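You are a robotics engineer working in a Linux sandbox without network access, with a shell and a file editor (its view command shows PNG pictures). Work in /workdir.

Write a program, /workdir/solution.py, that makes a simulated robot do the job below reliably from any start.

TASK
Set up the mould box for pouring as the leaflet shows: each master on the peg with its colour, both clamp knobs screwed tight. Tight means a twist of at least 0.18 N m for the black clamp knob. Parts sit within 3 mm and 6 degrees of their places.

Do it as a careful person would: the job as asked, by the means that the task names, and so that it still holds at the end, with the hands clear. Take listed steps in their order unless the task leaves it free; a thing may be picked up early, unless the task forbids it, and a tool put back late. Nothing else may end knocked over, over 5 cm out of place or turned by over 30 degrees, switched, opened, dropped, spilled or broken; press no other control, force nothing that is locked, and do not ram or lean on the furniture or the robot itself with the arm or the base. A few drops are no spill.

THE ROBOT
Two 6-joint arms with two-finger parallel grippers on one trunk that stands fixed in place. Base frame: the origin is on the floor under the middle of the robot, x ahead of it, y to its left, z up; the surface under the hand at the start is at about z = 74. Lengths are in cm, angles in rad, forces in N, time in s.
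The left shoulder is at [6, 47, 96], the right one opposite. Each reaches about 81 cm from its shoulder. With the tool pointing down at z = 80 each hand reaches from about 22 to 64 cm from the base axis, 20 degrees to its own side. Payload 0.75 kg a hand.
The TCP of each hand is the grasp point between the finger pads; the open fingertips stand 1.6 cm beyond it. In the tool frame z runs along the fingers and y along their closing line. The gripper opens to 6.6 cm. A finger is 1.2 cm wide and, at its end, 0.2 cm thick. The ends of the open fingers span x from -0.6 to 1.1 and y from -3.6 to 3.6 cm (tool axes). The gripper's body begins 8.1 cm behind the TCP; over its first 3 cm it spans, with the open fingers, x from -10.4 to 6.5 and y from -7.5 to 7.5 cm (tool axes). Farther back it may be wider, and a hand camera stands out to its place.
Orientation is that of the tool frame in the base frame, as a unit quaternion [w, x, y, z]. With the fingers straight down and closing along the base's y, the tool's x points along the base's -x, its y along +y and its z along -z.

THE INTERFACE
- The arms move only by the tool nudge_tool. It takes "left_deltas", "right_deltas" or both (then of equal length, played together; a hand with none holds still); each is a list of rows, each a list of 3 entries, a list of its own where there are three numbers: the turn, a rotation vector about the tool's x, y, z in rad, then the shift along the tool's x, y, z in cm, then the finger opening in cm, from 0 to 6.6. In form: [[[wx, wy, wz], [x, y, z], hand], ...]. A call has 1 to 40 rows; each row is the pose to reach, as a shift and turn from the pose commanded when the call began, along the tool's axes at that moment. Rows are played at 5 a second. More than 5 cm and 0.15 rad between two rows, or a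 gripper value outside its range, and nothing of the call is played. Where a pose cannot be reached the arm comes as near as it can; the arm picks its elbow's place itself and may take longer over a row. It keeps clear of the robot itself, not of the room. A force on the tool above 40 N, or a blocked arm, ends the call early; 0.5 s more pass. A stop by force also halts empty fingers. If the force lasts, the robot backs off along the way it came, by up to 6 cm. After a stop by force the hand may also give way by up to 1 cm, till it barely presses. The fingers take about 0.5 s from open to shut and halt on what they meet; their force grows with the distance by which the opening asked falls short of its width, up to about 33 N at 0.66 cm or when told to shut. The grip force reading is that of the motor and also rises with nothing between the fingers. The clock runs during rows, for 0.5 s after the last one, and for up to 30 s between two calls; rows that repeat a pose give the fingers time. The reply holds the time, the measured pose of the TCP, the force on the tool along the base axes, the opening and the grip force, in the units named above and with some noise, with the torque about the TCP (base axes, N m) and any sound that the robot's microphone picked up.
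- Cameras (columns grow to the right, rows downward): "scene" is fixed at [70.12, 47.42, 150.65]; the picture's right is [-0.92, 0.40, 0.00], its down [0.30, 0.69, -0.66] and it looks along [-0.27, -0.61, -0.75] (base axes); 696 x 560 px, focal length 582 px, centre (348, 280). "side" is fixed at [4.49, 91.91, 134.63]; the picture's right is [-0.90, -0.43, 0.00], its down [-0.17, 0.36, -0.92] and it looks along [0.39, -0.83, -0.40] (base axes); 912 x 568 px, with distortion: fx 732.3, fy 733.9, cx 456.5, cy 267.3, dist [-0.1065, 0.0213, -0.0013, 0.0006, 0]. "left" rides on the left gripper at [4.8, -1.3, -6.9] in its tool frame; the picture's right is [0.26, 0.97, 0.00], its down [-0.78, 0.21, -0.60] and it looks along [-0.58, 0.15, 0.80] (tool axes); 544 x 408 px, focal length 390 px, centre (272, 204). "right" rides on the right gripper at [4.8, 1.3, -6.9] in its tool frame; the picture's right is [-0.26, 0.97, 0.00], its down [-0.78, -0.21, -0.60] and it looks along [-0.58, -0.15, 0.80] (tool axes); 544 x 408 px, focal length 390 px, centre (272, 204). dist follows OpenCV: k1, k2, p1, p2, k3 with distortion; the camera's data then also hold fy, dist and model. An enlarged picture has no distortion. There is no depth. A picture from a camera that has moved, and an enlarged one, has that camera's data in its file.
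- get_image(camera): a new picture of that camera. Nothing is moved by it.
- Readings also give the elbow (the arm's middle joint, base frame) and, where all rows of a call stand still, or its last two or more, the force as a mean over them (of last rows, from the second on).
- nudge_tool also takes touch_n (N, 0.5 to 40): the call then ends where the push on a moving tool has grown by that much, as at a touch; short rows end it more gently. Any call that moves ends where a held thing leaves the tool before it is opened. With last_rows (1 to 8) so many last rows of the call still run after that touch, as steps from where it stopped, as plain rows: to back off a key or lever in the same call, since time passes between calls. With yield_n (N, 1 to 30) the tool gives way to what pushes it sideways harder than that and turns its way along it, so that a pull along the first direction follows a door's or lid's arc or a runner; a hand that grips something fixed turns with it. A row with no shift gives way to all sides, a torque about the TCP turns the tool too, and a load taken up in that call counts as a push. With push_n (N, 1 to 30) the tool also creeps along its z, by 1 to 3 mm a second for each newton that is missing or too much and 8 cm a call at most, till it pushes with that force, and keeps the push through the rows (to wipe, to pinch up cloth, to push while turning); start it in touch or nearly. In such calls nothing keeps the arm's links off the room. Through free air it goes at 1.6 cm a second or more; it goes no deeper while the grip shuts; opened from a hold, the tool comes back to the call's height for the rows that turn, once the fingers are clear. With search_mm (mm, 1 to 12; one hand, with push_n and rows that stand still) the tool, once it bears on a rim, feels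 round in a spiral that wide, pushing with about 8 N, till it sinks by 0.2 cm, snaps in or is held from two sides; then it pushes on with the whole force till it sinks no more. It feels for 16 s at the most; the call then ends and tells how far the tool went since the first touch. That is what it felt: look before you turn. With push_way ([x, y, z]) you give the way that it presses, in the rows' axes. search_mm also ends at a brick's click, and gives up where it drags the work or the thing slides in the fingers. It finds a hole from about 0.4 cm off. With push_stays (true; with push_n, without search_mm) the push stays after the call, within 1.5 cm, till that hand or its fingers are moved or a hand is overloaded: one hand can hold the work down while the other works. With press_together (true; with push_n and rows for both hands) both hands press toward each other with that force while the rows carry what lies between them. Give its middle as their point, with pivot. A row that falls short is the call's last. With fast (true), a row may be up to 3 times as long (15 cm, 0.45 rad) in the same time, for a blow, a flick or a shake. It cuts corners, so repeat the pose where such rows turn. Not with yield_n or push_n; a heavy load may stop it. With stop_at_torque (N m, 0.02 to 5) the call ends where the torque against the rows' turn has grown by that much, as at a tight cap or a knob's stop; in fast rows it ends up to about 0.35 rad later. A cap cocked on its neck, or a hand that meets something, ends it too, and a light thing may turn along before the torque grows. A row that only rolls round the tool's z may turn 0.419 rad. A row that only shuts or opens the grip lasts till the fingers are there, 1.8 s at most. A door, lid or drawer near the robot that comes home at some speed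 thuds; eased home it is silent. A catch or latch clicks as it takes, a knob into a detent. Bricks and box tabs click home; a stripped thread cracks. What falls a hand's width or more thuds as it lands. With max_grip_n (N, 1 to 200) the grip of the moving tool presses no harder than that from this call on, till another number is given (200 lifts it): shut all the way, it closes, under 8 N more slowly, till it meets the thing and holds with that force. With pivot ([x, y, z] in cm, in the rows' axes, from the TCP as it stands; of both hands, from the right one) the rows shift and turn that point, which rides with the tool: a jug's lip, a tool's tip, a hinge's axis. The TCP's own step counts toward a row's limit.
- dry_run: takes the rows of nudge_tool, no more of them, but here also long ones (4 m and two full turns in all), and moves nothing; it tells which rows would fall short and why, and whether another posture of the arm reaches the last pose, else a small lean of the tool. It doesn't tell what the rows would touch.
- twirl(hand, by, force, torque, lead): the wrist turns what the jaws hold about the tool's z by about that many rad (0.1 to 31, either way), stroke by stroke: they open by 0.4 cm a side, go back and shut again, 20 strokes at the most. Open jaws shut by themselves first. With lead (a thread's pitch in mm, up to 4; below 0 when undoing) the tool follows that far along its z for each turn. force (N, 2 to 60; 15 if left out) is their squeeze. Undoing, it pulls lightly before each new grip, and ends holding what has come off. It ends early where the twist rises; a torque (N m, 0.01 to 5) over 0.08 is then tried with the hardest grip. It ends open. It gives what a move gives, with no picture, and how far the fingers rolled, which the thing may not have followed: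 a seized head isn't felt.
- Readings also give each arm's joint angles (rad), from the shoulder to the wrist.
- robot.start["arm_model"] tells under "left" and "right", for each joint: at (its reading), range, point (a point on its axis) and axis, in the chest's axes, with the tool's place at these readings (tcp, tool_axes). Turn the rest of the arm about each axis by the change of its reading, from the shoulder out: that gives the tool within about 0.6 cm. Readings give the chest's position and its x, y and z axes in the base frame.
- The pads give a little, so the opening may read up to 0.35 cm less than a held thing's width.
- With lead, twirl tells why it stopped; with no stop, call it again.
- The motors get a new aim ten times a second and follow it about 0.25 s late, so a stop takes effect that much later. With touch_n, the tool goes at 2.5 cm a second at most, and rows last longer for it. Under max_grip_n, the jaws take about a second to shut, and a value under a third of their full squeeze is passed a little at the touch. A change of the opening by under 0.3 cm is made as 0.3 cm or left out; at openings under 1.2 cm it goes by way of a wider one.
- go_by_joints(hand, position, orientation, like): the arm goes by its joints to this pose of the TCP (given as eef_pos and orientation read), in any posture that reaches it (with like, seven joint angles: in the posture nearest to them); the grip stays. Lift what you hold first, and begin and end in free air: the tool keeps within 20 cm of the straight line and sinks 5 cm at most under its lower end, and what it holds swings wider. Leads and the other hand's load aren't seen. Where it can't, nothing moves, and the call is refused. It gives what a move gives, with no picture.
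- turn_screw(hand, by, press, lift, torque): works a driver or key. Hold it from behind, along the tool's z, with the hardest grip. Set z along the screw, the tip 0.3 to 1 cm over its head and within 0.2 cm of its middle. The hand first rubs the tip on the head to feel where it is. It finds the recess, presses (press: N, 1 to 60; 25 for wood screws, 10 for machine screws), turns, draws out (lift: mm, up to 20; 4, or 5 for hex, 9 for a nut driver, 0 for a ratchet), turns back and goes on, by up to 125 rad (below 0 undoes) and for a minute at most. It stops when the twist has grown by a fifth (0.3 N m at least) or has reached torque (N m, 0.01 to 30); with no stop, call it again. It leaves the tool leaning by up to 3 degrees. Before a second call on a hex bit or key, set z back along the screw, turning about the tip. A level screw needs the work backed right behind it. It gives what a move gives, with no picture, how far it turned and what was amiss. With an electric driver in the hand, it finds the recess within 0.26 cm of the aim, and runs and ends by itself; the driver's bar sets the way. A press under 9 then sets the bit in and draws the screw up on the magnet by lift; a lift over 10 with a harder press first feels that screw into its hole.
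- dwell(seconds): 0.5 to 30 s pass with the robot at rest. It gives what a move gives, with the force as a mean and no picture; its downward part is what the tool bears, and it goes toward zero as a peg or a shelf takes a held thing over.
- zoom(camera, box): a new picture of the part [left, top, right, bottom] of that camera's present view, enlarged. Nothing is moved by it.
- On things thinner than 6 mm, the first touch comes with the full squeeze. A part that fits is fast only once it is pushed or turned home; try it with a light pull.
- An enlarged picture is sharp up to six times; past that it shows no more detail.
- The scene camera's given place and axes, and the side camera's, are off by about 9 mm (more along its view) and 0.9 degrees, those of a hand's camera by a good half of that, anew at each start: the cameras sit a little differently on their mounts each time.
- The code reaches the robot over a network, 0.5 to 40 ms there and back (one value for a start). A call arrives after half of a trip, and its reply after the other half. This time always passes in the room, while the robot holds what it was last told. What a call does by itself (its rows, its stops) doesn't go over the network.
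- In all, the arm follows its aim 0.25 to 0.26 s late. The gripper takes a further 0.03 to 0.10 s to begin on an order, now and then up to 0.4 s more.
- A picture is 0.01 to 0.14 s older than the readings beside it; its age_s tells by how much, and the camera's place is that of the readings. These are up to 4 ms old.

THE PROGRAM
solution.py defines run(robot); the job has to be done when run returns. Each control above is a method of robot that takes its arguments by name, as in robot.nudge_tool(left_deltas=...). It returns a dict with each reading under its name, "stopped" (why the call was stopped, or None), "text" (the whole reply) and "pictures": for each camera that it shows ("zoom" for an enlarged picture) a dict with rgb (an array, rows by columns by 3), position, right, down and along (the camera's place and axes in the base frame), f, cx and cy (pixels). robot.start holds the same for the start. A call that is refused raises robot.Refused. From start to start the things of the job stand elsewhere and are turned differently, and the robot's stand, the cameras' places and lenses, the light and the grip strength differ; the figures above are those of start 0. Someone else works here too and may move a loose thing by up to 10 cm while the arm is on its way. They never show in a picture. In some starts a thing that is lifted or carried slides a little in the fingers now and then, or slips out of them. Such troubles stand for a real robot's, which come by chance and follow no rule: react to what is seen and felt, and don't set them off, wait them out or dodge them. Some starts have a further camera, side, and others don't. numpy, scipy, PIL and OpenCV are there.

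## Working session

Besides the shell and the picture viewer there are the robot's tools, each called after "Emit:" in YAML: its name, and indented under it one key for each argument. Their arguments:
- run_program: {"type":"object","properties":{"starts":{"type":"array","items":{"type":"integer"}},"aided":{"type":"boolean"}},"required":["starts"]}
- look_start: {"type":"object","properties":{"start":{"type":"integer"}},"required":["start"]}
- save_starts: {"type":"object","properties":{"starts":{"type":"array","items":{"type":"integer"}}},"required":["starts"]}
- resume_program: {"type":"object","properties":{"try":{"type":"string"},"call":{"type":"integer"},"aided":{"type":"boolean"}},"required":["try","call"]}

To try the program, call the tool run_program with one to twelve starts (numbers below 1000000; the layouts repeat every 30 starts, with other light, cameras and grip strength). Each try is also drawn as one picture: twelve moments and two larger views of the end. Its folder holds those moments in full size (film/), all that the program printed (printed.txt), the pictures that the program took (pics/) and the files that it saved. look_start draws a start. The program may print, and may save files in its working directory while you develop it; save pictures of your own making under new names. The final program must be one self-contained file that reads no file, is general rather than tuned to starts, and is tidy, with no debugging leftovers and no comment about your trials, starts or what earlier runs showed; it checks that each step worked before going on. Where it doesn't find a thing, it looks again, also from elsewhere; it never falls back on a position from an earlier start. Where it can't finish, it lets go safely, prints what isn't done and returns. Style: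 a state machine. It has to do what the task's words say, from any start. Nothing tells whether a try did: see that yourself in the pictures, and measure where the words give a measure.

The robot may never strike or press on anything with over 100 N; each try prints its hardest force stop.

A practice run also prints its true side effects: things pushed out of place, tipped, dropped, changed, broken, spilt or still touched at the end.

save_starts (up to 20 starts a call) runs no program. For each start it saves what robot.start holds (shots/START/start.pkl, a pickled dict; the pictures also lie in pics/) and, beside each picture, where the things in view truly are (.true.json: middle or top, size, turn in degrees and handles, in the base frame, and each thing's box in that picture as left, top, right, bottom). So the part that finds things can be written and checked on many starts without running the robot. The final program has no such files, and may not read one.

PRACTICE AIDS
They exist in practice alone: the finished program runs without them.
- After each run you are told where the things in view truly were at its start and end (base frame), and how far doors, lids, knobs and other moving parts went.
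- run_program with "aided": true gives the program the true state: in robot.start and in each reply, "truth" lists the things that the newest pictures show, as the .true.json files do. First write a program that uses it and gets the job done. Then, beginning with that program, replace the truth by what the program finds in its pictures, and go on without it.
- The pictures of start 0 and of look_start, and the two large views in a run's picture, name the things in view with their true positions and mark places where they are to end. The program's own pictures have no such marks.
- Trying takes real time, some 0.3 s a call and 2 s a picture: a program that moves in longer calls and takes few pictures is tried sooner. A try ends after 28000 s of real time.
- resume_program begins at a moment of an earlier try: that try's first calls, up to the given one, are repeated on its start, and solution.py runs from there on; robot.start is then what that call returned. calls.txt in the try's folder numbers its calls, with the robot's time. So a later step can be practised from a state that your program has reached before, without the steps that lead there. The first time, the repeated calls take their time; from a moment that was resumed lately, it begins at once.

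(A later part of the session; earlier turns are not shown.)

```bash
cd /workdir; cat dev/p6_job.py
```

```text
# ---------------------------------------------------------------- the workbench

CRUISE = 84.5
SKEW = np.diag(np.square([0.3, 0.3, 0.3, 0.008, 0.008, 0.008]))
BASE = SHAPES['base']
PLATFORM = [block('black', (-30, 17), (-70, 70), (TABLE, 83.3)), block('black', (-30, 9.6), (-70, 70), (83.3, 110))], np.eye(4)


class Thing:
    """A part, its pose as last seen and, while it is held, its arm and its pose in the tool frame."""

    def __init__(self, kind, T):
        self.kind, self.T = kind, T
        self.arm = self.held = self.taken_from = None
        self.placed = False
        self.turned, self.tightened, self.doubts = 0.0, 0, 0

    @property
    def body(self):
        return SHAPES[self.kind], self.arm.T @ self.held if self.arm else self.T

    @property
    def wobble(self):
        """How well the tilt of a loose part is known: well if it stands upright."""
        return 0.01 if self.T[2, 2] > 0.98 else 0.1

    def guesses(self, T):
        """Poses that the part may have, each with its covariance: first T, then slid, turned or stuck higher up."""
        long = KINDS[self.kind].half > 0
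        if self.arm:
            frame = self.arm.T @ pose(TIP - 0.9 * UP)
            across, firm = 0.15, 0.1 if self.kind == 'cup' else 0.015 if long else 0.008
        else:
            frame = T @ pose(middle(self.kind), DOWN[:3, :3])
            across, firm = 0.2, 0.02 if long else 0.008
        along, closing, down, centre = frame[:3].T
        if self.arm and 'wall' in self.kind:
            # A wall lies flat between the pads, and can only slide and turn in their plane.
            T = pivoted(T, centre, np.cross(T[:3, 1], closing) * np.sign(T[:3, 1] @ closing))
            T = shifted(T, (centre - T[:3, 3]) @ closing * closing)
            across, firm = 0.03, 0.005
        changes = [(0, 0, 0.025 if long else firm)]
        if self.arm:
            changes += [(shift, 0, 0.04) for d in (-0.7, 0.7) for shift in (d * down, d * along, 2 * d * along)]
        else:
            changes += [(rise * UP, 0, 0.04) for rise in (0.8, 1.6, 2.4, 3.2)]
        changes += [(0, angle, 0.06) for angle in (-0.17, 0.17, -0.4, 0.4, -0.7, 0.7)]
        axes = block_diag(frame[:3, :3], frame[:3, :3])
        for shift, angle, swing in changes:
            guess = shifted(pivoted(T, centre, angle * closing), shift)
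            spread = axes @ np.diag(np.square([0.25, across, 0.3, firm if self.arm else swing, max(swing, firm), firm])) @ axes.T
            spread[3:, 3:] += (self.kind == 'knob') * 0.1 ** 2 * np.outer(T[:3, 2], T[:3, 2])
            yield guess, carried_over(spread, guess[:3, 3] - centre)


class Bench:
    """What is known of the things on the table, and the looks, plans and moves that the states are made of."""

    def __init__(self, robot):
        self.arms = {side: Arm(robot, side) for side in ('left', 'right')}
        self.calibration = Calibration(self.arms)
        self.base, self.base_known = None, False
        self.loose = []
        self.done = set()
        self.step = self.thing = self.seat = self.rise = None
        self.missed = []

    def other(self, arm):
        return self.arms['left' if arm.side == 'right' else 'right']

    def load(self, arm):
        return self.thing if self.thing and self.thing.arm is arm else None

    def holds(self):
        return fits_grip(self.thing.kind, self.thing.arm.width)

    def missing(self):
        """The kinds of part that are still to be fitted and whose place is not known."""
        wanted = collections.Counter(kind for k, (kind, _) in enumerate(STEPS) if k not in self.done)
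        return sorted(wanted - collections.Counter(t.kind for t in self.loose), key=lambda kind: kind in LOOK_ALIKE)

    def box(self, B=None):
        """The base and the parts that are in place."""
        B = self.base if B is None else B
        return [(BASE, B)] + [(SHAPES[STEPS[k][0]], B @ STEPS[k][1]) for k in sorted(self.done)]

    def assembly(self):
        """The base and the parts in place as one body."""
        return BASE + [solid.moved(STEPS[k][1], 0.2) for k in sorted(self.done) for solid in SHAPES[STEPS[k][0]]]

    def around(self, thing=None):
        """Everything known but this part."""
        return [t.body for t in self.loose if t is not thing] + self.box() + [PLATFORM]

    def goal(self, rise, aside=(0, 0)):
        """The tool's pose for the held part that far over its seat."""
        return self.base @ self.seat @ pose([*aside, rise]) @ inverse(self.thing.held)

    def progress(self, T=None):
        """The current part's pose, or the pose T, relative to the seat."""
        return inverse(self.base @ self.seat) @ (self.thing.body[1] if T is None else T)

    def heights(self, T=None):
        """How far each end of the current part is above its seat."""
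        half = KINDS[self.thing.kind].half
        return apply(self.progress(T), [(-half, 0, 0), (half, 0, 0)])[:, 2]

    def sits(self, height):
        """Whether the current part stands upright in its guide, at most this far above its seat."""
        T, heights = self.progress(), self.heights()
        return -0.5 < heights.min() and heights.max() < height and norm(T[:2, 3]) < 0.6 and T[2, 2] > np.cos(7 * DEG)

    def misfit(self, B):
        """How far the base at B is outside the room in which the coming steps can be done; below zero inside it."""
        xs = apply(B, BASE[0].points)[:, 0]
        excess = [16 - xs.min(), xs.max() - 44]
        for k in set(range(len(STEPS) if CROSS_STEP in self.done else CROSS_STEP + 1)) - self.done:
            kind, seat = STEPS[k]
            T = tool(apply(B @ seat, 3 * UP))
            excess.append(self.arms['left' if k < CROSS_STEP else 'right'].chain.stretch(T) - 58)
            if kind == 'knob':
                excess.append(21.5 - T[0, 3])  # the rolling hand needs this room before the robot
        return max(excess)

    # ------------------------------------------------------------ moving about

    def raised(self, arm, T):
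        """The pose, lifted so that the hand and its load pass over everything on the table."""
        thing = self.load(arm)
        bodies = [hand(T, 6.6)] + ([(SHAPES[thing.kind], T @ thing.held)] if thing else [])
        return arm.within(shifted(T, max(CRUISE - lowest(bodies), 0) * UP))

    def brushes(self, arm, start, end):
        """Whether a swing between these poses comes near the other hand."""
        other, thing = self.other(arm), self.load(arm)
        for q in np.linspace(arm.chain.near(start, arm.q), arm.joints(end) + arm.zero, 20)[1:-1]:
            T = arm.chain.forward(q)[0]
            bodies = [hand(T, 6.6)] + ([(SHAPES[thing.kind], T @ thing.held)] if thing else [])
            if norm(T[:3, 3] - other.T[:3, 3]) < 40 and clearance(bodies, [hand(other.T, 6.6)]) < 2.5:
                return True
        return False

    def travel(self, arm, T, opening=6.6):
        start, end = self.raised(arm, arm.T), self.raised(arm, T)
        if start[2, 3] > arm.T[2, 3] + 0.5:
            arm.move(start)
        for aside in (10, 16, 22) if self.brushes(arm, arm.T, end) else ():
            via = arm.within(shifted(end, [0, aside * arm.sign, 0]))
            if arm.chain.solve(via) is not None and not self.brushes(arm, arm.T, via):
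                note('by way of', aside)  #D
                arm.swing(via)
                break
        arm.swing(end, None if self.load(arm) else opening)
        if end[2, 3] > T[2, 3] + 0.1:
            arm.move(T)

    def park(self, arm):
        T = tool((33, 36 * arm.sign, 94))
        if norm(offset(T, arm.T)[:3]) > 3:
            self.travel(arm, T)

    def make_room(self, arm, T):
        """Parks the other arm if it is near the place where this one is to go."""
        other = self.other(arm)
        if arm.sign * (T[1, 3] - other.T[1, 3]) < 22 or arm.sign * T[1, 3] < 4:
            self.park(other)

    def watch(self, worker, part, grasp, choice):
        """Puts the other arm's camera where it best tells what the working hand's camera cannot of a part's pose.

        choice picks among the good places; 0 is the best.
        """
        arm, kind, others, T = self.other(worker), KINDS[self.thing.kind], self.around(self.thing), part[1]
        working, near = hand(T @ grasp, 3.0), worker.preview(T @ grasp, kind.width)
        lift = self.raised(worker, T @ grasp)[2, 3] - working[1][2, 3]
        taken = [hand(shifted(T @ grasp, z * UP), 3.0) for z in (-kind.entry, lift / 2, lift)] + [PLATFORM]
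        taken += [(ROLLING_HAND, T @ grasp)] * (self.thing.kind == 'knob')
        own = np.linalg.inv(np.linalg.inv(SKEW) / 4 + promise(near, *part, others))
        base = np.linalg.inv(np.linalg.inv(SKEW) + promise(near, self.assembly(), self.base, [part]))
        known = np.linalg.inv(own + carried_over(base, T[:3, 3] - self.base[:3, 3]))
        weight = np.diag([1 / kind.play[0], 1 / kind.play[1], 5, 0, 5 * kind.half, kind.half / kind.play[1]])
        weight, options = weight @ block_diag(T[:3, :3].T, T[:3, :3].T), []
        for yaw, pitch in itertools.product((0.7, 1.0, 1.3, 1.6, 1.9, 2.2, 2.5), (0.35, 0.55)):
            for distance in (30, 33, 36, 40):
                X = arm.aimed(self.focus(T), tool(yaw=-arm.sign * yaw, pitch=pitch), distance)
                body = [hand(X, 6.6)]
                if arm.chain.solve(X) is not None and lowest(body) > CRUISE and X[0, 3] > 18 and clearance(body, taken) > 2.9:
                    doubt = np.linalg.inv(known + promise(arm.preview(X, 6.6), *part, others + [working]))
                    options.append((np.trace(weight @ doubt @ weight.T), X))
                    break
        if not options:
            raise Setback('no place to watch the base from')
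        note('watch', np.sqrt([o[0] for o in options]))  #D
        X = sorted(options, key=lambda o: o[0])[2 * choice % min(len(options), 7)][1]
        if norm(offset(X, arm.T)) > 1:
            if worker.sign * (worker.T[1, 3] - self.base[1, 3]) < 4:
                self.park(worker)
            self.travel(arm, X)

    def lookout(self, arm, thing, T):
        """Where to look at a part from on the tool's way to T: a wall from the side, a fallen part from above."""
        point, options = apply(thing.T, middle(thing.kind)), []
        yaws = (-2.1, -1.05, 1.05, 2.1) if 'wall' in thing.kind else ROUND[::2] if thing.T[2, 2] < 0.8 else ()
        for yaw in yaws:
            X = arm.aimed(point, tool(yaw=yaw_of(thing.T) + yaw), 24)
            if X[0, 3] > 21 and (q := arm.chain.solve(X)) is not None:
                options.append((norm(offset(X, T)[3:]) + 0.3 * abs(q[5]) + arm.chain.strain(X), X))
        return min(options, key=lambda o: o[0])[1] if options else arm.within(arm.aimed(point, T, 22))

    def focus(self, T):
        """The point to aim at so that both the base and a part at T are in view."""
        return 0.6 * self.base[:3, 3] + 0.4 * T[:3, 3] + 2 * UP

    # ------------------------------------------------------------ seeing

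    def overlook(self, point, distance=38):
        """A picture of the table round a point, by the arm that is better placed."""
        options, point = [], np.r_[point[:2], TABLE + 1]
        for arm, share, pitch in itertools.product(self.arms.values(), (0.5, 1, 0), (0, 0.2, -0.2, 0.4, -0.4, -0.6)):
            way = point - arm.chain.shoulder
            T = arm.aimed(point, tool(yaw=share * np.arctan2(way[1], way[0]), pitch=pitch), distance)
            if T[0, 3] > 22 and arm.chain.solve(T) is not None:
                options.append((norm(way) / 15 + abs(pitch) + abs(share - 0.5) + arm.chain.strain(T), arm, T))
        if not options:
            return None
        _, arm, T = min(options, key=lambda o: o[0])
        self.make_room(arm, T)
        self.travel(arm, T)
        return arm.look()

    def fit_base(self, view, others=()):
        """The base's fit in a picture, at or round its last known place; None if it isn't there."""
        solids, spread, others = self.assembly(), [1, 1, 1, 0.03, 0.03, 0.1], [*others, PLATFORM]
        fit = Fit(view, solids, self.base, spread, others)
        if fit.support < 0.75:
            starts = sweep(view, solids, self.base, 11, np.arange(-5, 6) * 0.12)
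            fit = best_of([fit] + [Fit(view, solids, T, spread, others) for T in starts])
        note('base', fit.support, fit.count, po(fit.T, self.base)); show('base', view, [(solids, fit.T), *others])  #D
        return fit if fit.support > 0.6 else None

    def see_base(self, view, others=()):
        fit = self.fit_base(view, others)
        if fit is None:
            self.base_known = False
            raise Setback('the base is not where it was')
        return fit

    def learn(self, arm, anew=False):
        """Looks at the base, and learns from it where the base and the hand truly are."""
        if anew:
            self.calibration.forget_base()
        self.base = self.calibration.learn(arm, self.see_base(arm.look()))

    def see(self, arm, thing):
        """Looks at a loose part where it was last seen; tells whether it is still there."""
        view, solids, others = arm.look(), SHAPES[thing.kind], self.around(thing)
        task = view, solids, thing.T, spread_of(thing.kind, thing.T, 1, 0.3, thing.wobble, 0.1), others
        fit = Fit(*task)
        if fit.support < 0.8 or not convincing(fit, thing.kind, others):
            fits = [fit] + [Fit(*task, start=T) for T in sweep(view, solids, thing.T, 2.5)]
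            fit = best_of(fit for fit in fits if convincing(fit, thing.kind, others))
        if fit and abs(fit.T[2, 2]) < 0.5:
            # A lying part looks much the same end for end.
            T = pivoted(fit.T, apply(fit.T, middle(thing.kind)), np.pi * UP)
            fit = best_of([fit, Fit(view, solids, T, spread_of(thing.kind, T, 1, 0.3, thing.wobble, 0.1), others)])
        note('see', thing.kind, *((fit.support, fit.count, po(fit.T, thing.T)) if fit else ('NOT',))); show(thing.kind, view, [(solids, (fit or thing).T), *others])  #D
        if fit:
            thing.T = upright(fit.T, middle(thing.kind))
        return fit is not None

    def see_close(self, arm, thing):
        """Corrects a part's place from just over it, where the fingers hide much of it; tells whether it could."""
        view, solids, others = arm.look(), SHAPES[thing.kind], self.around(thing)
        fit = Fit(view, solids, thing.T, spread_of(thing.kind, thing.T, 0.3, 0.2, thing.wobble, 0.03, 0.03), others)
        note('see close', thing.kind, fit.support, fit.count, po(fit.T, thing.T)); show(thing.kind, view, [(solids, fit.T), *others])  #D
        seen = fit.support > 0.5 and norm(offset(fit.T, thing.T)[:3]) < 1.2
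        if seen:
            thing.T = upright(fit.T, middle(thing.kind))
        return seen

    def sight(self, arm):
        """Finds the base from both hands at once.

        The two arms reckon a little differently; skew is that difference as last found. Returns both views in the
        working hand's reckoning, and the covariance of the base's pose there.
        """
        watcher, part = self.other(arm), self.thing.body
        far, near = watcher.look(self.focus(part[1]), 1.6), arm.look()
        far.fixed += [hand(arm.T, arm.width)]
        seen = self.see_base(far, [part]).T
        self.base, doubt = shifted(level(seen, seen[2, 3]), arm.skew), SKEW
        task = near, self.assembly(), self.base, SKEW, [part, PLATFORM]
        fit = Fit(*task)
        if fit.support < 0.7:
            fit = best_of([fit] + [Fit(*task, start=shifted(self.base, d)) for d in 0.6 * np.vstack([np.eye(3), -np.eye(3)])])
        if fit.support > 0.55:
            gained = fit.information - np.linalg.inv(SKEW)
            factor = tempered(near, fit.T, gained)
            doubt = np.linalg.inv(np.linalg.inv(SKEW) + factor @ gained)
            self.base = moved(self.base, doubt @ factor @ fit.information @ offset(fit.T, self.base))
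        arm.skew = self.base[:3, 3] - seen[:3, 3]
        note('near base', fit.support, fit.count, po(self.base, seen), np.sqrt(np.diag(doubt))[:3])  #D
        far.T = self.base @ inverse(seen) @ far.T
        far.fixed[0] = far.fixed[0][0], self.base @ inverse(seen) @ watcher.T
        return (near, far), doubt

    def measure(self, arm):
        """Finds the base and the current part from both hands at once; tells whether the part was seen."""
        thing, (views, doubt) = self.thing, self.sight(arm)
        if thing.placed:
            thing.T = self.base @ self.seat
        (solids, expected), others = thing.body, self.around(thing)

        def attempt(guess, spread):
            return PairFit(views, solids, guess, spread, carried_over(doubt, guess[:3, 3] - self.base[:3, 3]), others)

        def merit(fit):
            sunk = max(-self.heights(fit.T).min() - 0.2, 0)
            odd = norm(fit.T[:3, 3] - expected[:3, 3]) > 0.6 or fit.T[:3, 2] @ expected[:3, 2] < np.cos(4 * DEG)
            return fit.support - sunk - 0.06 * odd

        spins = (0, 0.35, -0.35) if thing.kind == 'knob' else (0,)
        best = max((attempt(*next(thing.guesses(expected @ flat(0, 0, 0, spin)))) for spin in spins), key=merit)
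        note('measure', thing.kind, np.array(best.supports), po(best.T, thing.body[1]), best.slip[:3])  #D
        while best.least < 0.72:
            rival = max((attempt(*guess) for guess in thing.guesses(best.T)), key=merit)
            note('  slid?', np.array(rival.supports), po(rival.T, thing.body[1]))  #D
            if merit(rival) < merit(best) + 0.06:
                break
            best = rival
        for name, view, T in zip(('near', 'far'), views, (best.T, moved(best.T, best.slip))): show(name, view, [(solids, T), *self.box()], (thing.kind, thing.body[1], arm.T))  #D
        self.last = best  #D
        # From above, a master's disc looks like the master itself, so a part in its place must show from the side.
        if merit(best) < 0.56 or best.least < 0.36 or (thing.placed and best.far < 0.55):
            return False
        base = best.T @ inverse(moved(best.T, best.slip)) @ self.base
        arm.skew += base[:3, 3] - self.base[:3, 3]
        self.base, thing.T, thing.held = base, best.T, inverse(arm.T) @ best.T
        return True

    # ------------------------------------------------------------ planning

    def seats(self, arm, kind, grasp):
        """Ways to bring a part, held so, to its seat: (cost, the part's pose in the base's frame, rise at release)."""
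        found = []
        for yaw in KINDS[kind].turns:
            seat = STEPS[self.step][1] @ flat(0, 0, 0, yaw)
            T = self.base @ seat @ grasp
            q = arm.chain.solve(shifted(T, (KINDS[kind].entry + 1) * UP))
            if q is None:
                continue
            for rise in np.arange(0, KINDS[kind].drop + 0.1, 0.5):
                body = hand(shifted(T, rise * UP), KINDS[kind].width + 0.7)
                gap = min(clearance([body], self.around(self.thing)), lowest([body]) - PLATE + 0.2)
                if gap > 0.25:
                    blind = 0.0 if KINDS[kind].half else max(-(seat @ grasp)[:2, 0] @ seat[:2, 3], 0) / 4
                    cost = 0.6 * rise + 0.6 / gap + 0.2 * abs(q[5]) + 0.1 * abs(q[5] - arm.q[5]) + blind + arm.chain.strain(T)
                    found.append((cost, seat, rise))
                    break
        return found

    def choose_seat(self, arm, grasp):
        """Settles on the best way to seat the current part, if there is any with this grasp."""
        seats = self.seats(arm, self.thing.kind, grasp)
        if seats:
            _, self.seat, self.rise = min(seats, key=lambda s: s[0])

    def rests(self, arm, kind, grasp):
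        """Ways to set a part, held askew, on the table beside the box, upright if it can be: (cost, the tool's pose)."""
        options, found = [], []
        for pitch in range(-55, 56, 3):
            T = tool(pitch=pitch * DEG)
            part = T @ inverse(grasp)
            T, tilt = shifted(T, (TABLE - lowest([(SHAPES[kind], part)])) * UP), np.arccos(part[2, 2].clip(-1, 1)) / DEG
            if room_below(T) > 0:
                options.append((min(tilt ** 2 / 50, 12 + abs(tilt - 90) / 10) + 0.3 / room_below(T), T))
        for cost, T in sorted(options, key=lambda o: o[0]):
            for aside, yaw in itertools.product((19, 25), ROUND[::2]):
                X = flat(33, self.base[1, 3] + aside * arm.sign, 0, yaw) @ T
                q = arm.chain.solve(X)
                if (q is not None and abs(q[5]) < 2.9 and arm.chain.solve(self.raised(arm, X)) is not None
                        and clearance([hand(back(X, d), 6.6) for d in (0, 4)], self.around(self.thing)) > 1.5):
                    # A part that still lies is stood up best if it points away from the shoulder.
                    away = (X @ inverse(grasp))[:2, 2] @ unit((X[:3, 3] - arm.chain.shoulder)[:2])
                    found.append((cost + 0.3 * abs(q[5]) + abs(q[3]) + 2 * (1 - away) * (cost > 12), X))
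            if found:
                break
        return found

    def plan(self, thing, leans=(0, 4, 7.5)):
        """The best arm and grasp for a part, and how to lean it in its slot (a pose in its own frame), or None.

        For the current step's part, the grasp has to suit the seat too, or else a place to stand the part up.
        """
        kind, options, plans, seating = KINDS[thing.kind], [], [], {}
        leans = {sign * lean for lean in leans for sign in (-1, 1)} if 'wall' in thing.kind else {0}
        for arm, (cost, grasp), lean in itertools.product(self.arms.values(), grasps(thing.kind), leans):
            leaning = pivoted(np.eye(4), 0.5 * UP, [lean * DEG, 0, 0])
            T = thing.T @ leaning @ grasp
            if T[2, 2] < -0.5 and arm.chain.stretch(shifted(T, 5 * UP)) < Chain.SPAN - 0.2:
                tried = sum(norm(offset(T, X) * [0.2, 0.2, 0.2, 1, 1, 1]) < 0.4 for X in self.missed)
                options.append((cost + abs(lean) / 4 + arm.chain.strain(T) + 2 * tried, arm, grasp, leaning))
        for cost, arm, grasp, leaning in sorted(options, key=lambda o: o[0]):
            if plans and cost + 1 > min(p[0] for p in plans):
                break
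            T = thing.T @ leaning @ grasp
            q = arm.chain.solve(T)
            if q is None or abs(q[5]) > 2.9 or room_below(T) < 0 or arm.chain.solve(self.raised(arm, back(T, 4))) is None:
                continue
            gap = clearance([hand(back(T, d), gape(thing.kind, grasp, leaning)) for d in (0, 3)], self.around(thing))
            if gap > (-0.7 if askew(thing.kind, grasp) else 0.2):  # a fallen part may take a squeeze past a post
                cost += 0.6 / gap if gap > 0.2 else 5 - 10 * gap
                alike = arm.side, *(grasp if kind.half else grasp[2]).round(2).flat
                if alike not in seating:
                    ends = self.rests if askew(thing.kind, grasp) else self.seats
                    seating[alike] = min((e[0] for e in ends(arm, thing.kind, grasp)), default=None) if thing is self.thing else 0
                if seating[alike] is not None:
                    plans.append((cost + 0.3 * abs(q[5]) + seating[alike], arm, grasp, leaning))
        if not plans: note('NO PLAN', pr(thing.T), pr(self.base), len(options), seating)  #D
        return min(plans, key=lambda p: p[0])[1:] if plans else None

    def handles(self):
        """Ways to take hold of the box: (cost, the tool's pose in the base's frame, the opening, what is in the way)."""
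        around = self.around()
        for sx, sy, k, pitch in itertools.product((-1, 1), (-1, 1), range(4), (0, 0.2, -0.2, 0.4, -0.4, 0.6, -0.6)):
            yield 3 * abs(pitch), tool((5.9 * sx, 3.68 * sy, 2.6), k * np.pi / 2, pitch), 1.85, around
        for kind, seat in (STEPS[k] for k in self.done if KINDS[STEPS[k][0]].half):
            others = [(solids, T) for solids, T in around if not np.allclose(T, self.base @ seat)]
            for cost, grasp in grasps(kind):
                yield 1 + cost, seat @ grasp, KINDS[kind].width, others

    def plan_drag(self):
        """An empty hand, its grasp on the box, the fingers' opening on it, and the shift toward the best place."""
        B, options = self.base, []
        ways = [np.array([x - B[0, 3], y - B[1, 3], 0]) for x in np.arange(26, 33, 0.5) for y in range(-14, 10)]
        way = min(ways, key=lambda d: max(self.misfit(shifted(B, d)), -2) + 0.02 * norm(d))
        if way[0] < -5:
            way[1] = 0  # straight out from between the trays first
        for cost, grasp, width, others in self.handles():
            T = B @ grasp
            if clearance([hand(T, width + 1.4)], others) < 0.25:
                continue
            # A grip bears little torque about the upright, so it should lead the middle of the base.
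            lever = apply(T, TIP) - B[:3, 3]
            cost += 0.5 * abs(np.cross(lever, unit(way))[2]) - 0.25 * lever @ unit(way)
            for arm in self.arms.values():
                if self.load(arm) or arm.chain.solve(shifted(T, 5 * UP)) is None:
                    continue
                for share in (1, 0.75, 0.5, 0.25):
                    end = shifted(T, share * way)
                    if arm.chain.solve(shifted(end, 5 * UP)) is not None and clearance([hand(end, width + 1.4)], [PLATFORM]) > 0.5:
                        strain = arm.chain.strain(T) + arm.chain.strain(end) + 0.2 * abs(arm.chain.solve(shifted(end, 5 * UP))[5])
                        options.append((cost + strain / 2 - 8 * share, arm, grasp, width, share * way))
                        break
        if not options:
            raise Setback('no grasp on the base')
        return min(options, key=lambda o: o[0])[1:]
```

```bash
cd /workdir; cat dev/p5_grasp.py; cat dev/p4_arm.py
```

```text
# ---------------------------------------------------------------- parts and grasps

DOWN = pose(R=np.diag([-1.0, 1.0, -1.0]))
TIP = np.array([0.35, 0.0, 1.6])
ROUND = np.arange(24) * 15 * DEG

Kind = collections.namedtuple('Kind', 'width grip entry half play drop turns')
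Kind.__doc__ = """width, grip: opening and squeeze of the fingers on the part; entry: its rise above the seat where it
meets its guide; half: how far from its middle the guides are; play: how far off it still enters, along and across; drop: how far it may slide home by itself;
turns: the turns about the upright that leave it the same."""

KINDS = {
    'grey master': Kind(2.35, 200, PEG_TOP, 0, (0.12, 0.12), 0, ROUND),
    'yellow master': Kind(2.25, 200, PEG_TOP, 0, (0.12, 0.12), 0, ROUND),
    'red master': Kind(2.28, 200, PEG_TOP, 0, (0.12, 0.12), 0, ROUND),
    'long wall': Kind(0.5, 200, POST_TOP, 5.3, (0.11, 0.075), 2.0, (0, np.pi)),
    'short wall': Kind(0.5, 200, POST_TOP, 3.1, (0.11, 0.075), 2.0, (0, np.pi)),
    'cross': Kind(5.0, 200, ROD_TOP - WALL_TOP, ROD_X, (0.09, 0.09), 0, (0, np.pi)),
    'knob': Kind(2.9, 200, ROD_TOP - CROSS_TOP, 0, (0.1, 0.1), 0, ROUND),
    'cup': Kind(4.2, 200, 1.17, 0, (0.12, 0.12), 0, ROUND),
}

# The leaflet's steps: which part goes where in the base's frame.
STEPS = [
    ('grey master', flat(-PEG_X, 0, 0)), ('yellow master', flat(PEG_X, 0, 0)), ('red master', flat(0, 0, 0)),
    ('long wall', flat(0, LONG_SLOT, 0)), ('long wall', flat(0, -LONG_SLOT, 0)),
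    ('short wall', flat(SHORT_SLOT, 0, 0, np.pi / 2)), ('short wall', flat(-SHORT_SLOT, 0, 0, np.pi / 2)),
    ('cross', flat(0, 0, WALL_TOP)),
    ('knob', flat(ROD_X, 0, CROSS_TOP)), ('knob', flat(-ROD_X, 0, CROSS_TOP)),
    ('cup', flat(0, 0, CROSS_TOP - 1.17)),
]
CROSS_STEP = 7


def tool(p=(0, 0, 0), yaw=0.0, pitch=0.0, roll=0.0, deeper=0.0):
    """The tool with its fingertips at p, or that much deeper along the fingers."""
    lean = pose(R=turn([roll, 0, 0]) @ turn([0, -pitch, 0]))
    return flat(*p, yaw) @ lean @ DOWN @ pose(deeper * UP - TIP)


def back(T, distance):
    return T @ pose(-distance * UP)


def fits_grip(kind, width):
    """Whether shut fingers that read this opening have such a part between them."""
    return width > 0.12 and abs(width + 0.1 - KINDS[kind].width) < 0.5


def gape(kind, grasp, leaning):
    """How wide to open the fingers for a part that is to be held and leaned so."""
    return KINDS[kind].width + (1.0 if askew(kind, grasp) else 1.6 + 8 * abs(leaning[1, 2]))


def hand(T, opening):
    return finger_solids(round(min(opening, 6.6), 1)) + HAND_BODY, T


def lowest(bodies):
    return min((solid.points @ T[2, :3]).min() + T[2, 3] for solids, T in bodies for solid in solids)


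def room_below(T):
    """How far the hand at T is from coming too near the table."""
    return min(lowest([(finger_solids(6.6), T)]) - 0.05, lowest([(HAND_BODY, T)]) - 1.0) - TABLE


def askew(kind, grasp):
    """Whether a round part is held too far across the fingers to be fitted."""
    return not KINDS[kind].half and grasp[2, 2] > -np.cos(35 * DEG)


@functools.lru_cache(maxsize=None)
def grasps(kind):
    """Ways to hold a part: (cost, the tool's pose in the part's frame)."""
    if 'wall' in kind:
        return [(abs(pitch) / 12 + abs(x) / (2.5 if 'long' in kind else 1) + (2.2 - depth), tool((x, 0, WALL_TOP - depth), yaw, pitch * DEG))
                for yaw in (0, np.pi) for pitch in (0, 12, -12, 24, -24) for x in (0, 1.3, -1.3) for depth in (2.2, 1.5)]
    if kind == 'cross':
        # In two opposite inner corners, so that it hangs in balance.
        return [(abs(pitch) / 8 + 10 * (1.05 - deeper), tool((0, 0, 0.78), yaw * DEG, pitch * DEG, deeper=deeper))
                for yaw in (41.4, -41.4, 138.6, -138.6) for pitch in (0, 6, -6, 12, -12, 18, -18, 25, -25)
                for deeper in (1.05, 0.55)]
    if kind == 'knob':
        return [(0, tool((0, 0, 0.35), yaw + np.pi / 2)) for yaw in ROUND[::4]]
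    height, deeper = {'cup': (3.0, 0.7), 'yellow master': (1.4, 0.45)}.get(kind, (0.95, 0.45))
    standing = [(abs(pitch) / 10, yaw, pitch) for yaw in ROUND for pitch in (0, 12, -12, 25, -25)]
    lying = [(pitch / 10 + abs(aside) / 8, yaw + aside * DEG, sign * pitch) for yaw in (0, np.pi) for sign in (-1, 1)
             for aside in (0, 12, -12, 24, -24, 36, -36) for pitch in (40, 48, 56, 64, 72, 85, 100, 120, 145)]
    return [(cost, tool((0, 0, height), yaw, pitch * DEG, deeper=deeper) @ pose((-0.08, 0, 0)))
            for cost, yaw, pitch in standing + lying]
# ---------------------------------------------------------------- arms

class Chain:
    """Kinematics of one arm's six joints."""

    MOVING = [0, 1, 3, 4, 5, 6]
    HAND, SPAN = 20.0, 59.4

    def __init__(self, model, chest):
        self.rest = np.array(model['at'])[self.MOVING]
        self.low, self.high = np.array(model['range'])[self.MOVING].T
        self.points = apply(chest, np.array(model['point'])[self.MOVING])
        self.axes = unit(np.array(model['axis'])[self.MOVING]) @ chest[:3, :3].T
        self.tool = chest @ pose(model['tcp'], Rotation.from_matrix(np.array(model['tool_axes']).T).as_matrix())
        self.shoulder = self.points[1]
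        self.sense = np.sign(self.axes[5] @ self.tool[:3, 2])

    def forward(self, q):
        """The tool's pose and its Jacobian."""
        T, points, axes = np.eye(4), [], []
        for point, axis, angle in zip(self.points, self.axes, q - self.rest):
            points.append(apply(T, point))
            axes.append(T[:3, :3] @ axis)
            R = turn(axis * angle)
            T = T @ pose(point - R @ point, R)
        T = T @ self.tool
        return T, np.c_[np.cross(axes, T[:3, 3] - points), axes].T

    def near(self, T, q):
        """Joint angles for a pose, by Newton's method from q."""
        for _ in range(20):
            X, J = self.forward(q)
            step = np.linalg.solve(J, offset(T, X))
            q = q + step * min(1, 0.5 / (np.abs(step).max() + 1e-12))
            if np.abs(step).max() < 1e-5:
                break
        return q

    def stretch(self, T):
        """Distance from the shoulder to the wrist."""
        return norm(T[:3, 3] - self.HAND * T[:3, 2] - self.shoulder)

    def strain(self, T):
        """A cost that grows as the arm nears its full stretch."""
        return max(self.stretch(T) - 56, 0) ** 2 / 6

    def solve(self, T):
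        """Joint angles for a pose with the elbow up and the wrist bent down, or None if it is out of reach."""
        if not 24 < self.stretch(T) < self.SPAN:
            return None
        way = T[:3, 3] - self.HAND * T[:3, 2] - self.shoulder
        home = self.points[4] - self.shoulder
        waist = wrap(np.arctan2(way[1], way[0]) - np.arctan2(home[1], home[0])) * np.sign(self.axes[0, 2])
        q = np.array([self.rest[0] + waist, 0.6, 1.2, 0.0, 1.3, 0.0])
        X, J = self.forward(q)
        roll = J[3:, 5]
        q[5] = np.arctan2(np.cross(X[:3, 1], T[:3, 1]) @ roll, X[:3, 1] @ T[:3, 1])
        q = self.near(T, q)
        q[5] = wrap(q[5])
        fits = np.abs(offset(T, self.forward(q)[0])).max() < 1e-3 and q[4] > 0.25 and abs(q[3]) < 1.4
        return q if fits and (q > self.low + 0.05).all() and (q < self.high - 0.05).all() else None


class Setback(Exception):
    """A move or a look that did not go as planned."""


class Arm:
    """Moves one arm, making up for the friction in its joints, and takes its pictures."""

    SLACK = np.array([0.16, 0.75, 0.36, 0.22, 0.3, 0.22]) * DEG

    def __init__(self, robot, side):
        self.robot, self.side, self.sign = robot, side, 1 if side == 'left' else -1
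        chest = pose(robot.start['chest position'], np.array(robot.start['chest axes']).T)
        self.chain = Chain(robot.start['arm_model'][side], chest)
        self.frame = self.focal = None
        self.mount = nominal_mount(side)
        self.zero = np.zeros(6)
        self.lag = np.zeros(6)
        self.skew = np.zeros(3)
        self.opening = 6.6
        self.read(robot.start)

    def read(self, reply):
        w, x, y, z = reply[self.side + '_orientation']
        T = pose(reply[self.side + '_eef_pos'], Rotation.from_quat([x, y, z, w]).as_matrix())
        self.q = self.chain.near(T, np.array(reply[self.side + '_joint angles'])[Chain.MOVING])
        self.width = reply[self.side + '_gripper_width']
        self.stopped = reply.get('stopped')
        self.blocked = 'as far as the arm can' in reply.get('text', '')
        self.reply = reply

    @property
    def T(self):
        """Where the tool truly is."""
        return self.chain.forward(self.q + self.zero)[0]

    def joints(self, T):
        q = self.chain.solve(T)
        if q is None:
            raise Setback('a pose is out of reach')
        return q - self.zero

    def within(self, T):
        """The pose, drawn toward the shoulder as far as needed to be in reach."""
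        for _ in range(60):
            if self.chain.stretch(T) < Chain.SPAN - 0.05:
                break
            T = shifted(T, 0.3 * unit((self.chain.shoulder - T[:3, 3]) * [1, 1, 0]))
        return T

    def aimed(self, point, T, distance):
        """The tool, turned like T, where its camera sees a point that far off between the open fingers."""
        eye = self.mount[:3, 3]
        return shifted(T, point - apply(T, eye + distance * unit([-4.8, -eye[1], 9.5])))

    def play(self, aims, opening=None, pressing=False, **options):
        """Commands these joint angles, one row each. lag is how far the command leads the joints."""
        self.opening = self.opening if opening is None else float(np.clip(opening, 0, 6.6))
        aims = list(self.spaced([self.q + self.lag, *aims]))
        for first in range(0, len(aims), 40):
            part = aims[first:first + 40]
            origin = inverse(self.chain.forward(self.q + self.lag)[0])
            steps = [origin @ self.chain.forward(aim)[0] for aim in part]
            rows = [[rotvec(S[:3, :3]).tolist(), S[:3, 3].tolist(), self.opening] for S in steps]
            self.read(self.robot.nudge_tool(**{self.side + '_deltas': rows}, **options))
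            self.lag = part[-1] - self.q
            if self.stopped:
                self.lag = np.zeros(6)
                if 'torque' in self.stopped:
                    return
                raise Setback(self.stopped)
            if self.blocked or not pressing:
                self.lag = np.clip(self.lag, -1.2 * self.SLACK, 1.2 * self.SLACK)

    def spaced(self, aims):
        """All but the first of these joint angles, with more in between where a step is too long for a row."""
        for a, b in zip(aims, aims[1:]):
            d = offset(self.chain.forward(b)[0], self.chain.forward(a)[0])
            count = int(max(norm(d[:3]) / 4.6, norm(d[3:]) / 0.14)) + 1
            yield from np.linspace(a, b, count + 1)[1:]

    def follow(self, path, opening=None, **options):
        """Goes through these joint angles, each command leading by the joint's slack."""
        aims, last, lag = [], self.q, self.lag
        for q in path:
            way = np.clip((q - last) / (0.3 * self.SLACK), -1, 1)
            lag = np.clip(lag + np.abs(way) * (np.sign(way) * 0.9 * self.SLACK - lag), -self.SLACK, self.SLACK)
            aims.append(q + lag)
            last = q
        self.play(aims, opening, **options)

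    def line(self, *poses, speed=3.0):
        """Joint angles along straight lines through these poses; speed is in cm a row."""
        path, q, T = [], self.q + self.zero, self.T
        for goal in poses:
            if self.chain.stretch(goal) > Chain.SPAN + 0.7:
                raise Setback('a pose is out of reach')
            d = offset(goal, T)
            count = int(max(norm(d[:3]) / speed, norm(d[3:]) / (0.035 * speed))) + 1
            for k in range(1, count + 1):
                q = self.chain.near(moved(T, d * k / count), q)
                path.append(q - self.zero)
            T = goal
        return path

    def move(self, *poses, speed=3.0, opening=None, **options):
        self.follow(self.line(*poses, speed=speed), opening, **options)

    def swing(self, T, opening=None, speed=3.6):
        """Goes to a pose by the joints, starting and ending gently."""
        way = self.joints(T) - self.q
        poses = [self.chain.forward(self.q + way * s)[0] for s in np.linspace(0, 1, 13)]
        steps = np.array([offset(a, b) for a, b in zip(poses, poses[1:])])
        count = int(12 * max(np.linalg.norm(steps[:, :3], axis=1).max() / speed,
                             np.linalg.norm(steps[:, 3:], axis=1).max() / 0.125)) + 1
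        pace = np.r_[0.5, np.ones(count), 0.6, 0.25] if count > 2 else np.ones(count)
        self.follow([self.q + way * s for s in np.cumsum(pace) / pace.sum()], opening)
        if norm(offset(T, self.T)[:3]) > 3:
            raise Setback('the arm fell short')

    def settle(self, T, tolerance=0.12, tries=4):
        for _ in range(tries):
            d = offset(T, self.T)
            if norm(d[:3]) < tolerance and norm(d[3:]) < 0.7 * DEG:
                return
            self.move(T)

    def grip(self, opening, **options):
        self.play([self.q + self.lag], opening, pressing=True, **options)

    def drag(self, T):
        """Draws a gripped thing over the table to a pose of the tool."""
        aim, tolerance = T, np.clip(0.3 * norm(offset(T, self.T)[:2]), 0.5, 1.2)
        for _ in range(3):
            self.move(aim, speed=1.2, pressing=True)
            short = offset(T, self.T) * [1, 1, 0, 0, 0, 1]
            note('dragged', po(self.T, T), self.reply[self.side + '_force'])  #D
            if norm(short[:2]) < tolerance and abs(short[5]) < 0.08:
                break
            aim = moved(aim, 0.6 * np.clip(short, [-3, -3, 0, 0, 0, -0.2], [3, 3, 0, 0, 0, 0.2]))
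        self.slacken()

    def slacken(self):
        """Takes back the command to where the joints are, so that the hand stays put when it lets go."""
        self.play([self.q + self.lag / 2, self.q])

    def trim(self, held, goal, play, half, tries=14):
        """Lines a held part up, so that lowering the shoulder alone takes it to its goal within the given play.

        The turn about the upright counts by what it shifts at the distance half from the part's middle.
        """
        weight = np.zeros((4, 6))
        weight[:2, :3] = goal[:3, :2].T / np.array(play)[:, None]
        weight[2, 2], weight[3, 5] = 1000, half / play[1]
        for attempt in range(tries):
            X, J = self.chain.forward(self.q + self.zero)
            part = X @ held
            J[:3] += np.cross(J[3:].T, part[:3, 3] - X[:3, 3]).T
            J, error = weight @ J, weight @ offset(goal, part)
            left = error - J[:, 1] * error[2] / J[2, 1]
            if np.hypot(left[0], abs(left[1]) + abs(left[3])) < 0.6:
                break
            # The waist moves smoothly and the wrist in jerks, so the wrist is used only where needed.
            for joints in ([0, 1], [0, 1, 4], [0, 1, 5], [0, 1, 4, 5]):
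                need = np.zeros(6)
                need[joints] = np.linalg.lstsq(J[:, joints], error, rcond=None)[0]
                left = error - J @ need
                if np.hypot(left[0], abs(left[1]) + abs(left[3])) < 0.45:
                    break
            need[1] = 0
            way = np.sign(need)
            lead = np.maximum(way * self.lag + np.minimum(np.abs(need), 0.12 * DEG), np.abs(need) + 0.7 * self.SLACK)
            self.play([self.q + np.where(np.abs(need) > 0.015 * DEG, way * lead, 0.5 * self.lag)], pressing=True)
        note('trim', attempt, left)  #D

    def lower(self, depth, rows=3):
        """Lowers the tool by the shoulder alone; the other joints stay stuck."""
        lever = self.chain.forward(self.q)[1][2, 1]
        way = np.array([0, -np.sign(lever), 0, 0, 0, 0])
        lag = np.where(way != 0, way * np.maximum(way * self.lag, self.SLACK), 0.3 * self.lag)
        self.play([self.q + lag + way * depth / abs(lever) * k / rows for k in range(1, rows + 1)], pressing=True)

    def roll(self, angle):
        """Turns the tool about its own axis; the other joints stay stuck."""
        count = int(abs(angle) / 0.41) + 1
        rows = [[[0, 0, angle * k / count], [0, 0, 0], self.opening] for k in range(1, count + 1)]
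        aim = self.q + self.lag + np.array([0, 0, 0, 0, 0, self.chain.sense * angle])
        self.read(self.robot.nudge_tool(**{self.side + '_deltas': rows}))
        self.lag = np.zeros(6) if self.stopped or self.blocked else aim - self.q
        if self.stopped:
            raise Setback(self.stopped)

    @property
    def rolled(self):
        """How far the tool is turned clockwise from the middle of its range."""
        return self.chain.sense * self.q[5]

    @property
    def twist(self):
        """The torque that resists a clockwise turn of the tool."""
        return -float(np.dot(self.reply[self.side + '_ft_torque'], self.chain.forward(self.q)[0][:3, 2]))

    @property
    def bearing(self):
        """The upward force on the tool."""
        return self.reply[self.side + '_force'][2]

    def look(self, point=None, zoom=1.0):
        """A picture of the hand's camera, enlarged round a point if one is given."""
        if point is None:
            picture = self.robot.get_image(camera=self.side)['pictures'][self.side]
        else:
            size = self.frame
            P = apply(inverse(self.T @ self.mount), point)
            middle = np.clip(size / 2 + self.focal * P[:2] / P[2], size / zoom / 2, size - size / zoom / 2)
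            box = np.r_[middle - size / zoom / 2, middle + size / zoom / 2]
            picture = self.robot.zoom(camera=self.side, box=box.tolist())['pictures']['zoom']
        return View(picture, self.T @ self.mount, [(finger_solids(self.width), self.T)])

    def preview(self, T, opening):
        """What the camera would frame with the tool at T."""
        blank = dict(rgb=np.zeros((*self.frame[::-1], 3)), f=self.focal, cx=self.frame[0] / 2, cy=self.frame[1] / 2)
        return View(blank, T @ self.mount, [(finger_solids(opening), T)])

    def find_mount(self):
        """Finds where the camera sits on the hand, from the outline of the open fingers; tells whether that fits well."""
        view = self.look()
        self.frame, self.focal = view.size, view.f
        view.T, view.fixed = nominal_mount(self.side), []
        task, T = (view, finger_solids(self.width), np.eye(4), [0.5, 0.5, 0.6, 0.006, 0.006, 0.006]), np.eye(4)

        def tips(fit):
            hits = fit.hits[fit.points[:, 2] > 1.3]
            return hits.sum() / max(len(hits), 20)

        for step, reaches in ((0.7, (30, 14, 6, 3)), (0.35, (14, 6, 3))):
            starts = [shifted(T, d) for d in itertools.product((-step, 0, step), repeat=3)]
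            best = max((Fit(*task, (), reaches, start) for start in starts), key=lambda fit: fit.support + 0.3 * tips(fit))
            T = best.T
        self.mount = inverse(T) @ view.T
        note('mount', self.side, offset(T, np.eye(4)), best.support, tips(best))  #D
        return best.support > 0.88 and tips(best) > 0.8


class Calibration:
    """Kalman filter for the zero errors of both arms' joints and the base's place (x, y, yaw)."""

    SLOTS = {'left': slice(0, 6), 'right': slice(6, 12)}

    def __init__(self, arms):
        self.arms = arms
        self.x, self.P = np.zeros(15), np.eye(15)
        for side, arm in arms.items():
            # The errors turn the hand by degrees but shift its fingertips by millimetres only.
            reach = arm.chain.forward(np.array([arm.chain.rest[0], 0.6, 1.2, 0.0, 1.3, 0.0]))[1][:3] / 0.6
            spread = np.diag(1 / (np.array([2, 1, 1.5, 4, 3, 3]) * DEG) ** 2)
            self.P[self.SLOTS[side], self.SLOTS[side]] = np.linalg.inv(spread + reach.T @ reach)

    def forget_base(self):
        self.P[12:], self.P[:, 12:] = 0, 0
        self.P[12:, 12:] = np.eye(3)

    def learn(self, arm, fit):
        """Takes in a sight of the base from where the arm stands, and returns the base's pose."""
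        seen = inverse(arm.T) @ fit.T
        if self.P[12, 12] > 0.9:
            self.x[12:] = *fit.T[:2, 3], yaw_of(fit.T)

        def miss(x):
            return offset(arm.chain.forward(arm.q + x[self.SLOTS[arm.side]])[0] @ seen, flat(x[12], x[13], PLATE, x[14]))

        r = miss(self.x)
        H = np.array([(miss(self.x + 1e-4 * e) - r) / 1e-4 for e in np.eye(15)]).T
        noise = 25 * np.linalg.inv(fit.information) + np.diag(np.r_[0.05, 0.05, 0.05, 0.002, 0.002, 0.002] ** 2)
        S = H @ self.P @ H.T + noise
        note('learn', arm.side, r * [1, 1, 1, 57, 57, 57], 'chi', r @ np.linalg.solve(S, r))  #D
        gain = self.P @ H.T @ np.linalg.inv(S)
        self.x -= gain @ r
        self.P -= gain @ H @ self.P
        for side, each in self.arms.items():
            each.zero = self.x[self.SLOTS[side]].copy()
        return flat(self.x[12], self.x[13], PLATE, self.x[14])
```

```bash
cd /workdir; cat l; ls runs | tail -12; grep -nE "SETBACK|plan |at grasp|NO PLAN|FOUND|DROP|STAND|see " runs/046_start81/printed.txt | cut -c1-220 | tail -45
```

```text
#!/bin/bash
# l RUN [from-time [to-time]] [grep -v pattern]
cat /workdir/runs/$1*/log.txt | awk -v a=${2:-0} -v b=${3:-99999} '$1>=a && $1<=b' | sed 's/  */ /g;s/\[ /[/g;s/ \]/]/g;s/np.float64//g;s/array//g' | grep -v "${4:-^$}" | cut -c1-${W:-200}
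042_start78
042_start79
043_start77
043_start78
043_start80
043_start81
044_start73
045_start73
046_start78
046_start81
046_start82
046_start83
```

```bash
cd /workdir; ./l 046_start81 | grep -nE "SETBACK|plan |at grasp|NO PLAN|FOUND|DROP|STAND|see " | tail -32; grep -i -E "force|block" runs/046_start81/calls.txt | cut -c1-250 | tail
```

```text
127: 208.4 at grasp [0.09 -0.11 -0.09 -0.1 -0.32 -0.09] width 2.27
130: 224.0 STAND [33.41 20.33 74.39 -10.63 2.64 149.44] [0.03 0.01 0.22 0.09 0.1 0.01] -0.765 [-1.5, -0.7, 6.6]
132: 226.1 plan grey master left tip [-0.01 0.01 0.49] way [-0.18 0.1 -0.98] lean 0.0 42.938
134: 231.4 see grey master 1.0 60 [-0.25 0.13 0.48 -0.17 0.13 -0.]
135: 233.6 see close grey master 0.992 131 [-0.07 -0.02 0.07 -0.21 -0.3 -0.]
136: 237.3 at grasp [0.05 -0.19 -0.13 -0.08 0.1 -0.13] width 2.27
166: 262.2 plan yellow master left tip [0.07 -0.04 0.95] way [0. 0. -1.] lean 0.0 49.03
168: 270.2 see yellow master 0.953 43 [-0.02 0.07 0. 0.05 -0.1 -0.]
169: 272.2 see close yellow master 0.947 76 [-0.09 -0.02 -0.05 0.17 0.05 -0.]
170: 275.2 at grasp [0.04 0.1 -0.02 0.19 0.12 -0.03] width 2.16
172: 291.8 DROPPED yellow master 1.0 [([27.4, -5.3, 76.6], [2.3, 2.3, 3.6])]
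173: 291.8 SETBACK test drop
185: 307.5 SETBACK the yellow master is not to be seen in its place
199: 330.1 SETBACK the yellow master is not to be seen in its place
211: 351.2 SETBACK the yellow master is not to be seen in its place
219: 364.8 FOUND yellow master [28.18 -3.58 76.63 84.62 58.46 -84.] true (([-0.16, -0.08, -0.01]), [2.3, 2.3, 3.6])
222: 364.8 NO PLAN [28.18 -3.58 76.63 84.62 58.46 -84.] [27.98 1.62 75.39 0. -0.24 -106.66] 159 {}
223: 364.8 NO PLAN [28.18 -3.58 76.63 84.62 58.46 -84.] [27.98 1.62 75.39 0. -0.24 -106.66] 159 {}
224: 364.8 SETBACK no grasp on the yellow master
231: 375.5 FOUND yellow master [28.1 -3.6 76.66 84.74 56.33 -86.3] true (([-0.03, -0.08, -0.09]), [2.3, 2.3, 3.6])
234: 375.5 NO PLAN [28.1 -3.6 76.66 84.74 56.33 -86.3] [27.98 1.62 75.39 0. -0.24 -106.66] 162 {}
235: 375.5 NO PLAN [28.1 -3.6 76.66 84.74 56.33 -86.3] [27.98 1.62 75.39 0. -0.24 -106.66] 162 {}
236: 375.5 SETBACK no grasp on the yellow master
243: 386.5 FOUND yellow master [28.18 -3.42 76.88 86.4 56.87 -85.84] true (([-0.08, -0.27, -0.27]), [2.3, 2.3, 3.6])
246: 386.5 plan yellow master left tip [0.34 0.07 1.69] way [0.85 0.18 0.5] lean 0.0 46.517
248: 393.2 see yellow master 0.953 43 [0.14 0.14 0.16 -0.96 0.41 0.21]
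249: 396.8 see close yellow master 0.76 75 [-0.12 0.03 -0.16 0.77 -0.31 1.28]
250: 401.3 at grasp [2.31 -0.44 1.57 -2.09 -0.9 3.37] width 1.03
251: 401.3 SETBACK missed the yellow master
254: 405.4 SETBACK stopped in row 3 (left hand): the arm was blocked (hand on something outside); the commanded pose is now the measured one
257: 408.2 SETBACK stopped in row 5 (left hand): the arm was blocked (hand on something outside); the commanded pose is now the measured one
260: 410.8 SETBACK stopped in row 5 (left hand): the force on the tool passed its limit at 49 N (the readings are from after the stop); the commanded pose is now the measured one
```

```bash
cd /workdir; ./l 046_start81 386 420 | cut -c1-200; ls runs/046_start81/ | head -5; ls runs/046_start81/*.png runs/046_start81/*.jpg 2>/dev/null | tail -8; cat v
```

```text
 386.5 convincing yellow master [27.19 -6.72 76.33 56.22] 0.839 31 1.0 0.914 [] []
 386.5 convincing yellow master [28.18 -3.42 76.88 -85.84] 0.969 32 1.0 0.942 [] []
 386.5 FOUND yellow master [28.18 -3.42 76.88 86.4 56.87 -85.84] true (([-0.08, -0.27, -0.27]), [2.3, 2.3, 3.6])
 386.5 == next_step call 217 cpu 79 v55
 386.5 == pick call 217 cpu 79 v55
 386.5 plan yellow master left tip [0.34 0.07 1.69] way [0.85 0.18 0.5] lean 0.0 46.517
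 393.2 convincing yellow master [28.32 -3.28 77.04 -86.34] 0.953 43 1.0 0.942 [] []
 393.2 see yellow master 0.953 43 [0.14 0.14 0.16 -0.96 0.41 0.21]
 396.8 see close yellow master 0.76 75 [-0.12 0.03 -0.16 0.77 -0.31 1.28]
 401.3 at grasp [2.31 -0.44 1.57 -2.09 -0.9 3.37] width 1.03
 401.3 SETBACK missed the yellow master
 401.3 == recover call 226 cpu 82 v57
 405.4 STOPPED nudge_tool stopped in row 3 (left hand): the arm was blocked (hand on something outside); the commanded pose is now the measured one
 405.4 SETBACK stopped in row 3 (left hand): the arm was blocked (hand on something outside); the commanded pose is now the measured one
 405.4 == recover call 229 cpu 82 v57
 408.2 STOPPED nudge_tool stopped in row 5 (left hand): the arm was blocked (hand on something outside); the commanded pose is now the measured one
 408.2 SETBACK stopped in row 5 (left hand): the arm was blocked (hand on something outside); the commanded pose is now the measured one
 408.2 == recover call 231 cpu 82 v57
 410.8 STOPPED nudge_tool stopped in row 5 (left hand): the force on the tool passed its limit at 49 N (the readings are from after the stop); the commanded pose is now the measured one
 410.8 SETBACK stopped in row 5 (left hand): the force on the tool passed its limit at 49 N (the readings are from after the stop); the commanded pose is now the measured one
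 410.8 == recover call 233 cpu 82 v57
 418.5 == bring_base call 237 cpu 83 v57
calls.txt
film
film.png
log.txt
pics
runs/046_start81/v049_base.jpg
runs/046_start81/v050_near.jpg
runs/046_start81/v051_far.jpg
runs/046_start81/v052_survey.jpg
runs/046_start81/v053_survey.jpg
runs/046_start81/v054_survey.jpg
runs/046_start81/v055_yellow_master.jpg
runs/046_start81/v056_yellow_master.jpg
#!/bin/bash
# v RUN cols width numbers...
cd /workdir; rm -f pics/a.png; r=$1; c=$2; w=$3; shift 3; f=""
for n in "$@"; do f="$f $(ls runs/$r*/v$(printf %03d $((10#$n)))*.jpg)"; done
python3 dev/mont.py $c $w $f
```

```bash
cd /workdir; ./v 046_start81 2 600 55 56; ./l 046_start81 418 520 | grep -E "SETBACK|==|STOP" | head -20
```

```text
 418.5 == bring_base call 237 cpu 83 v57
```

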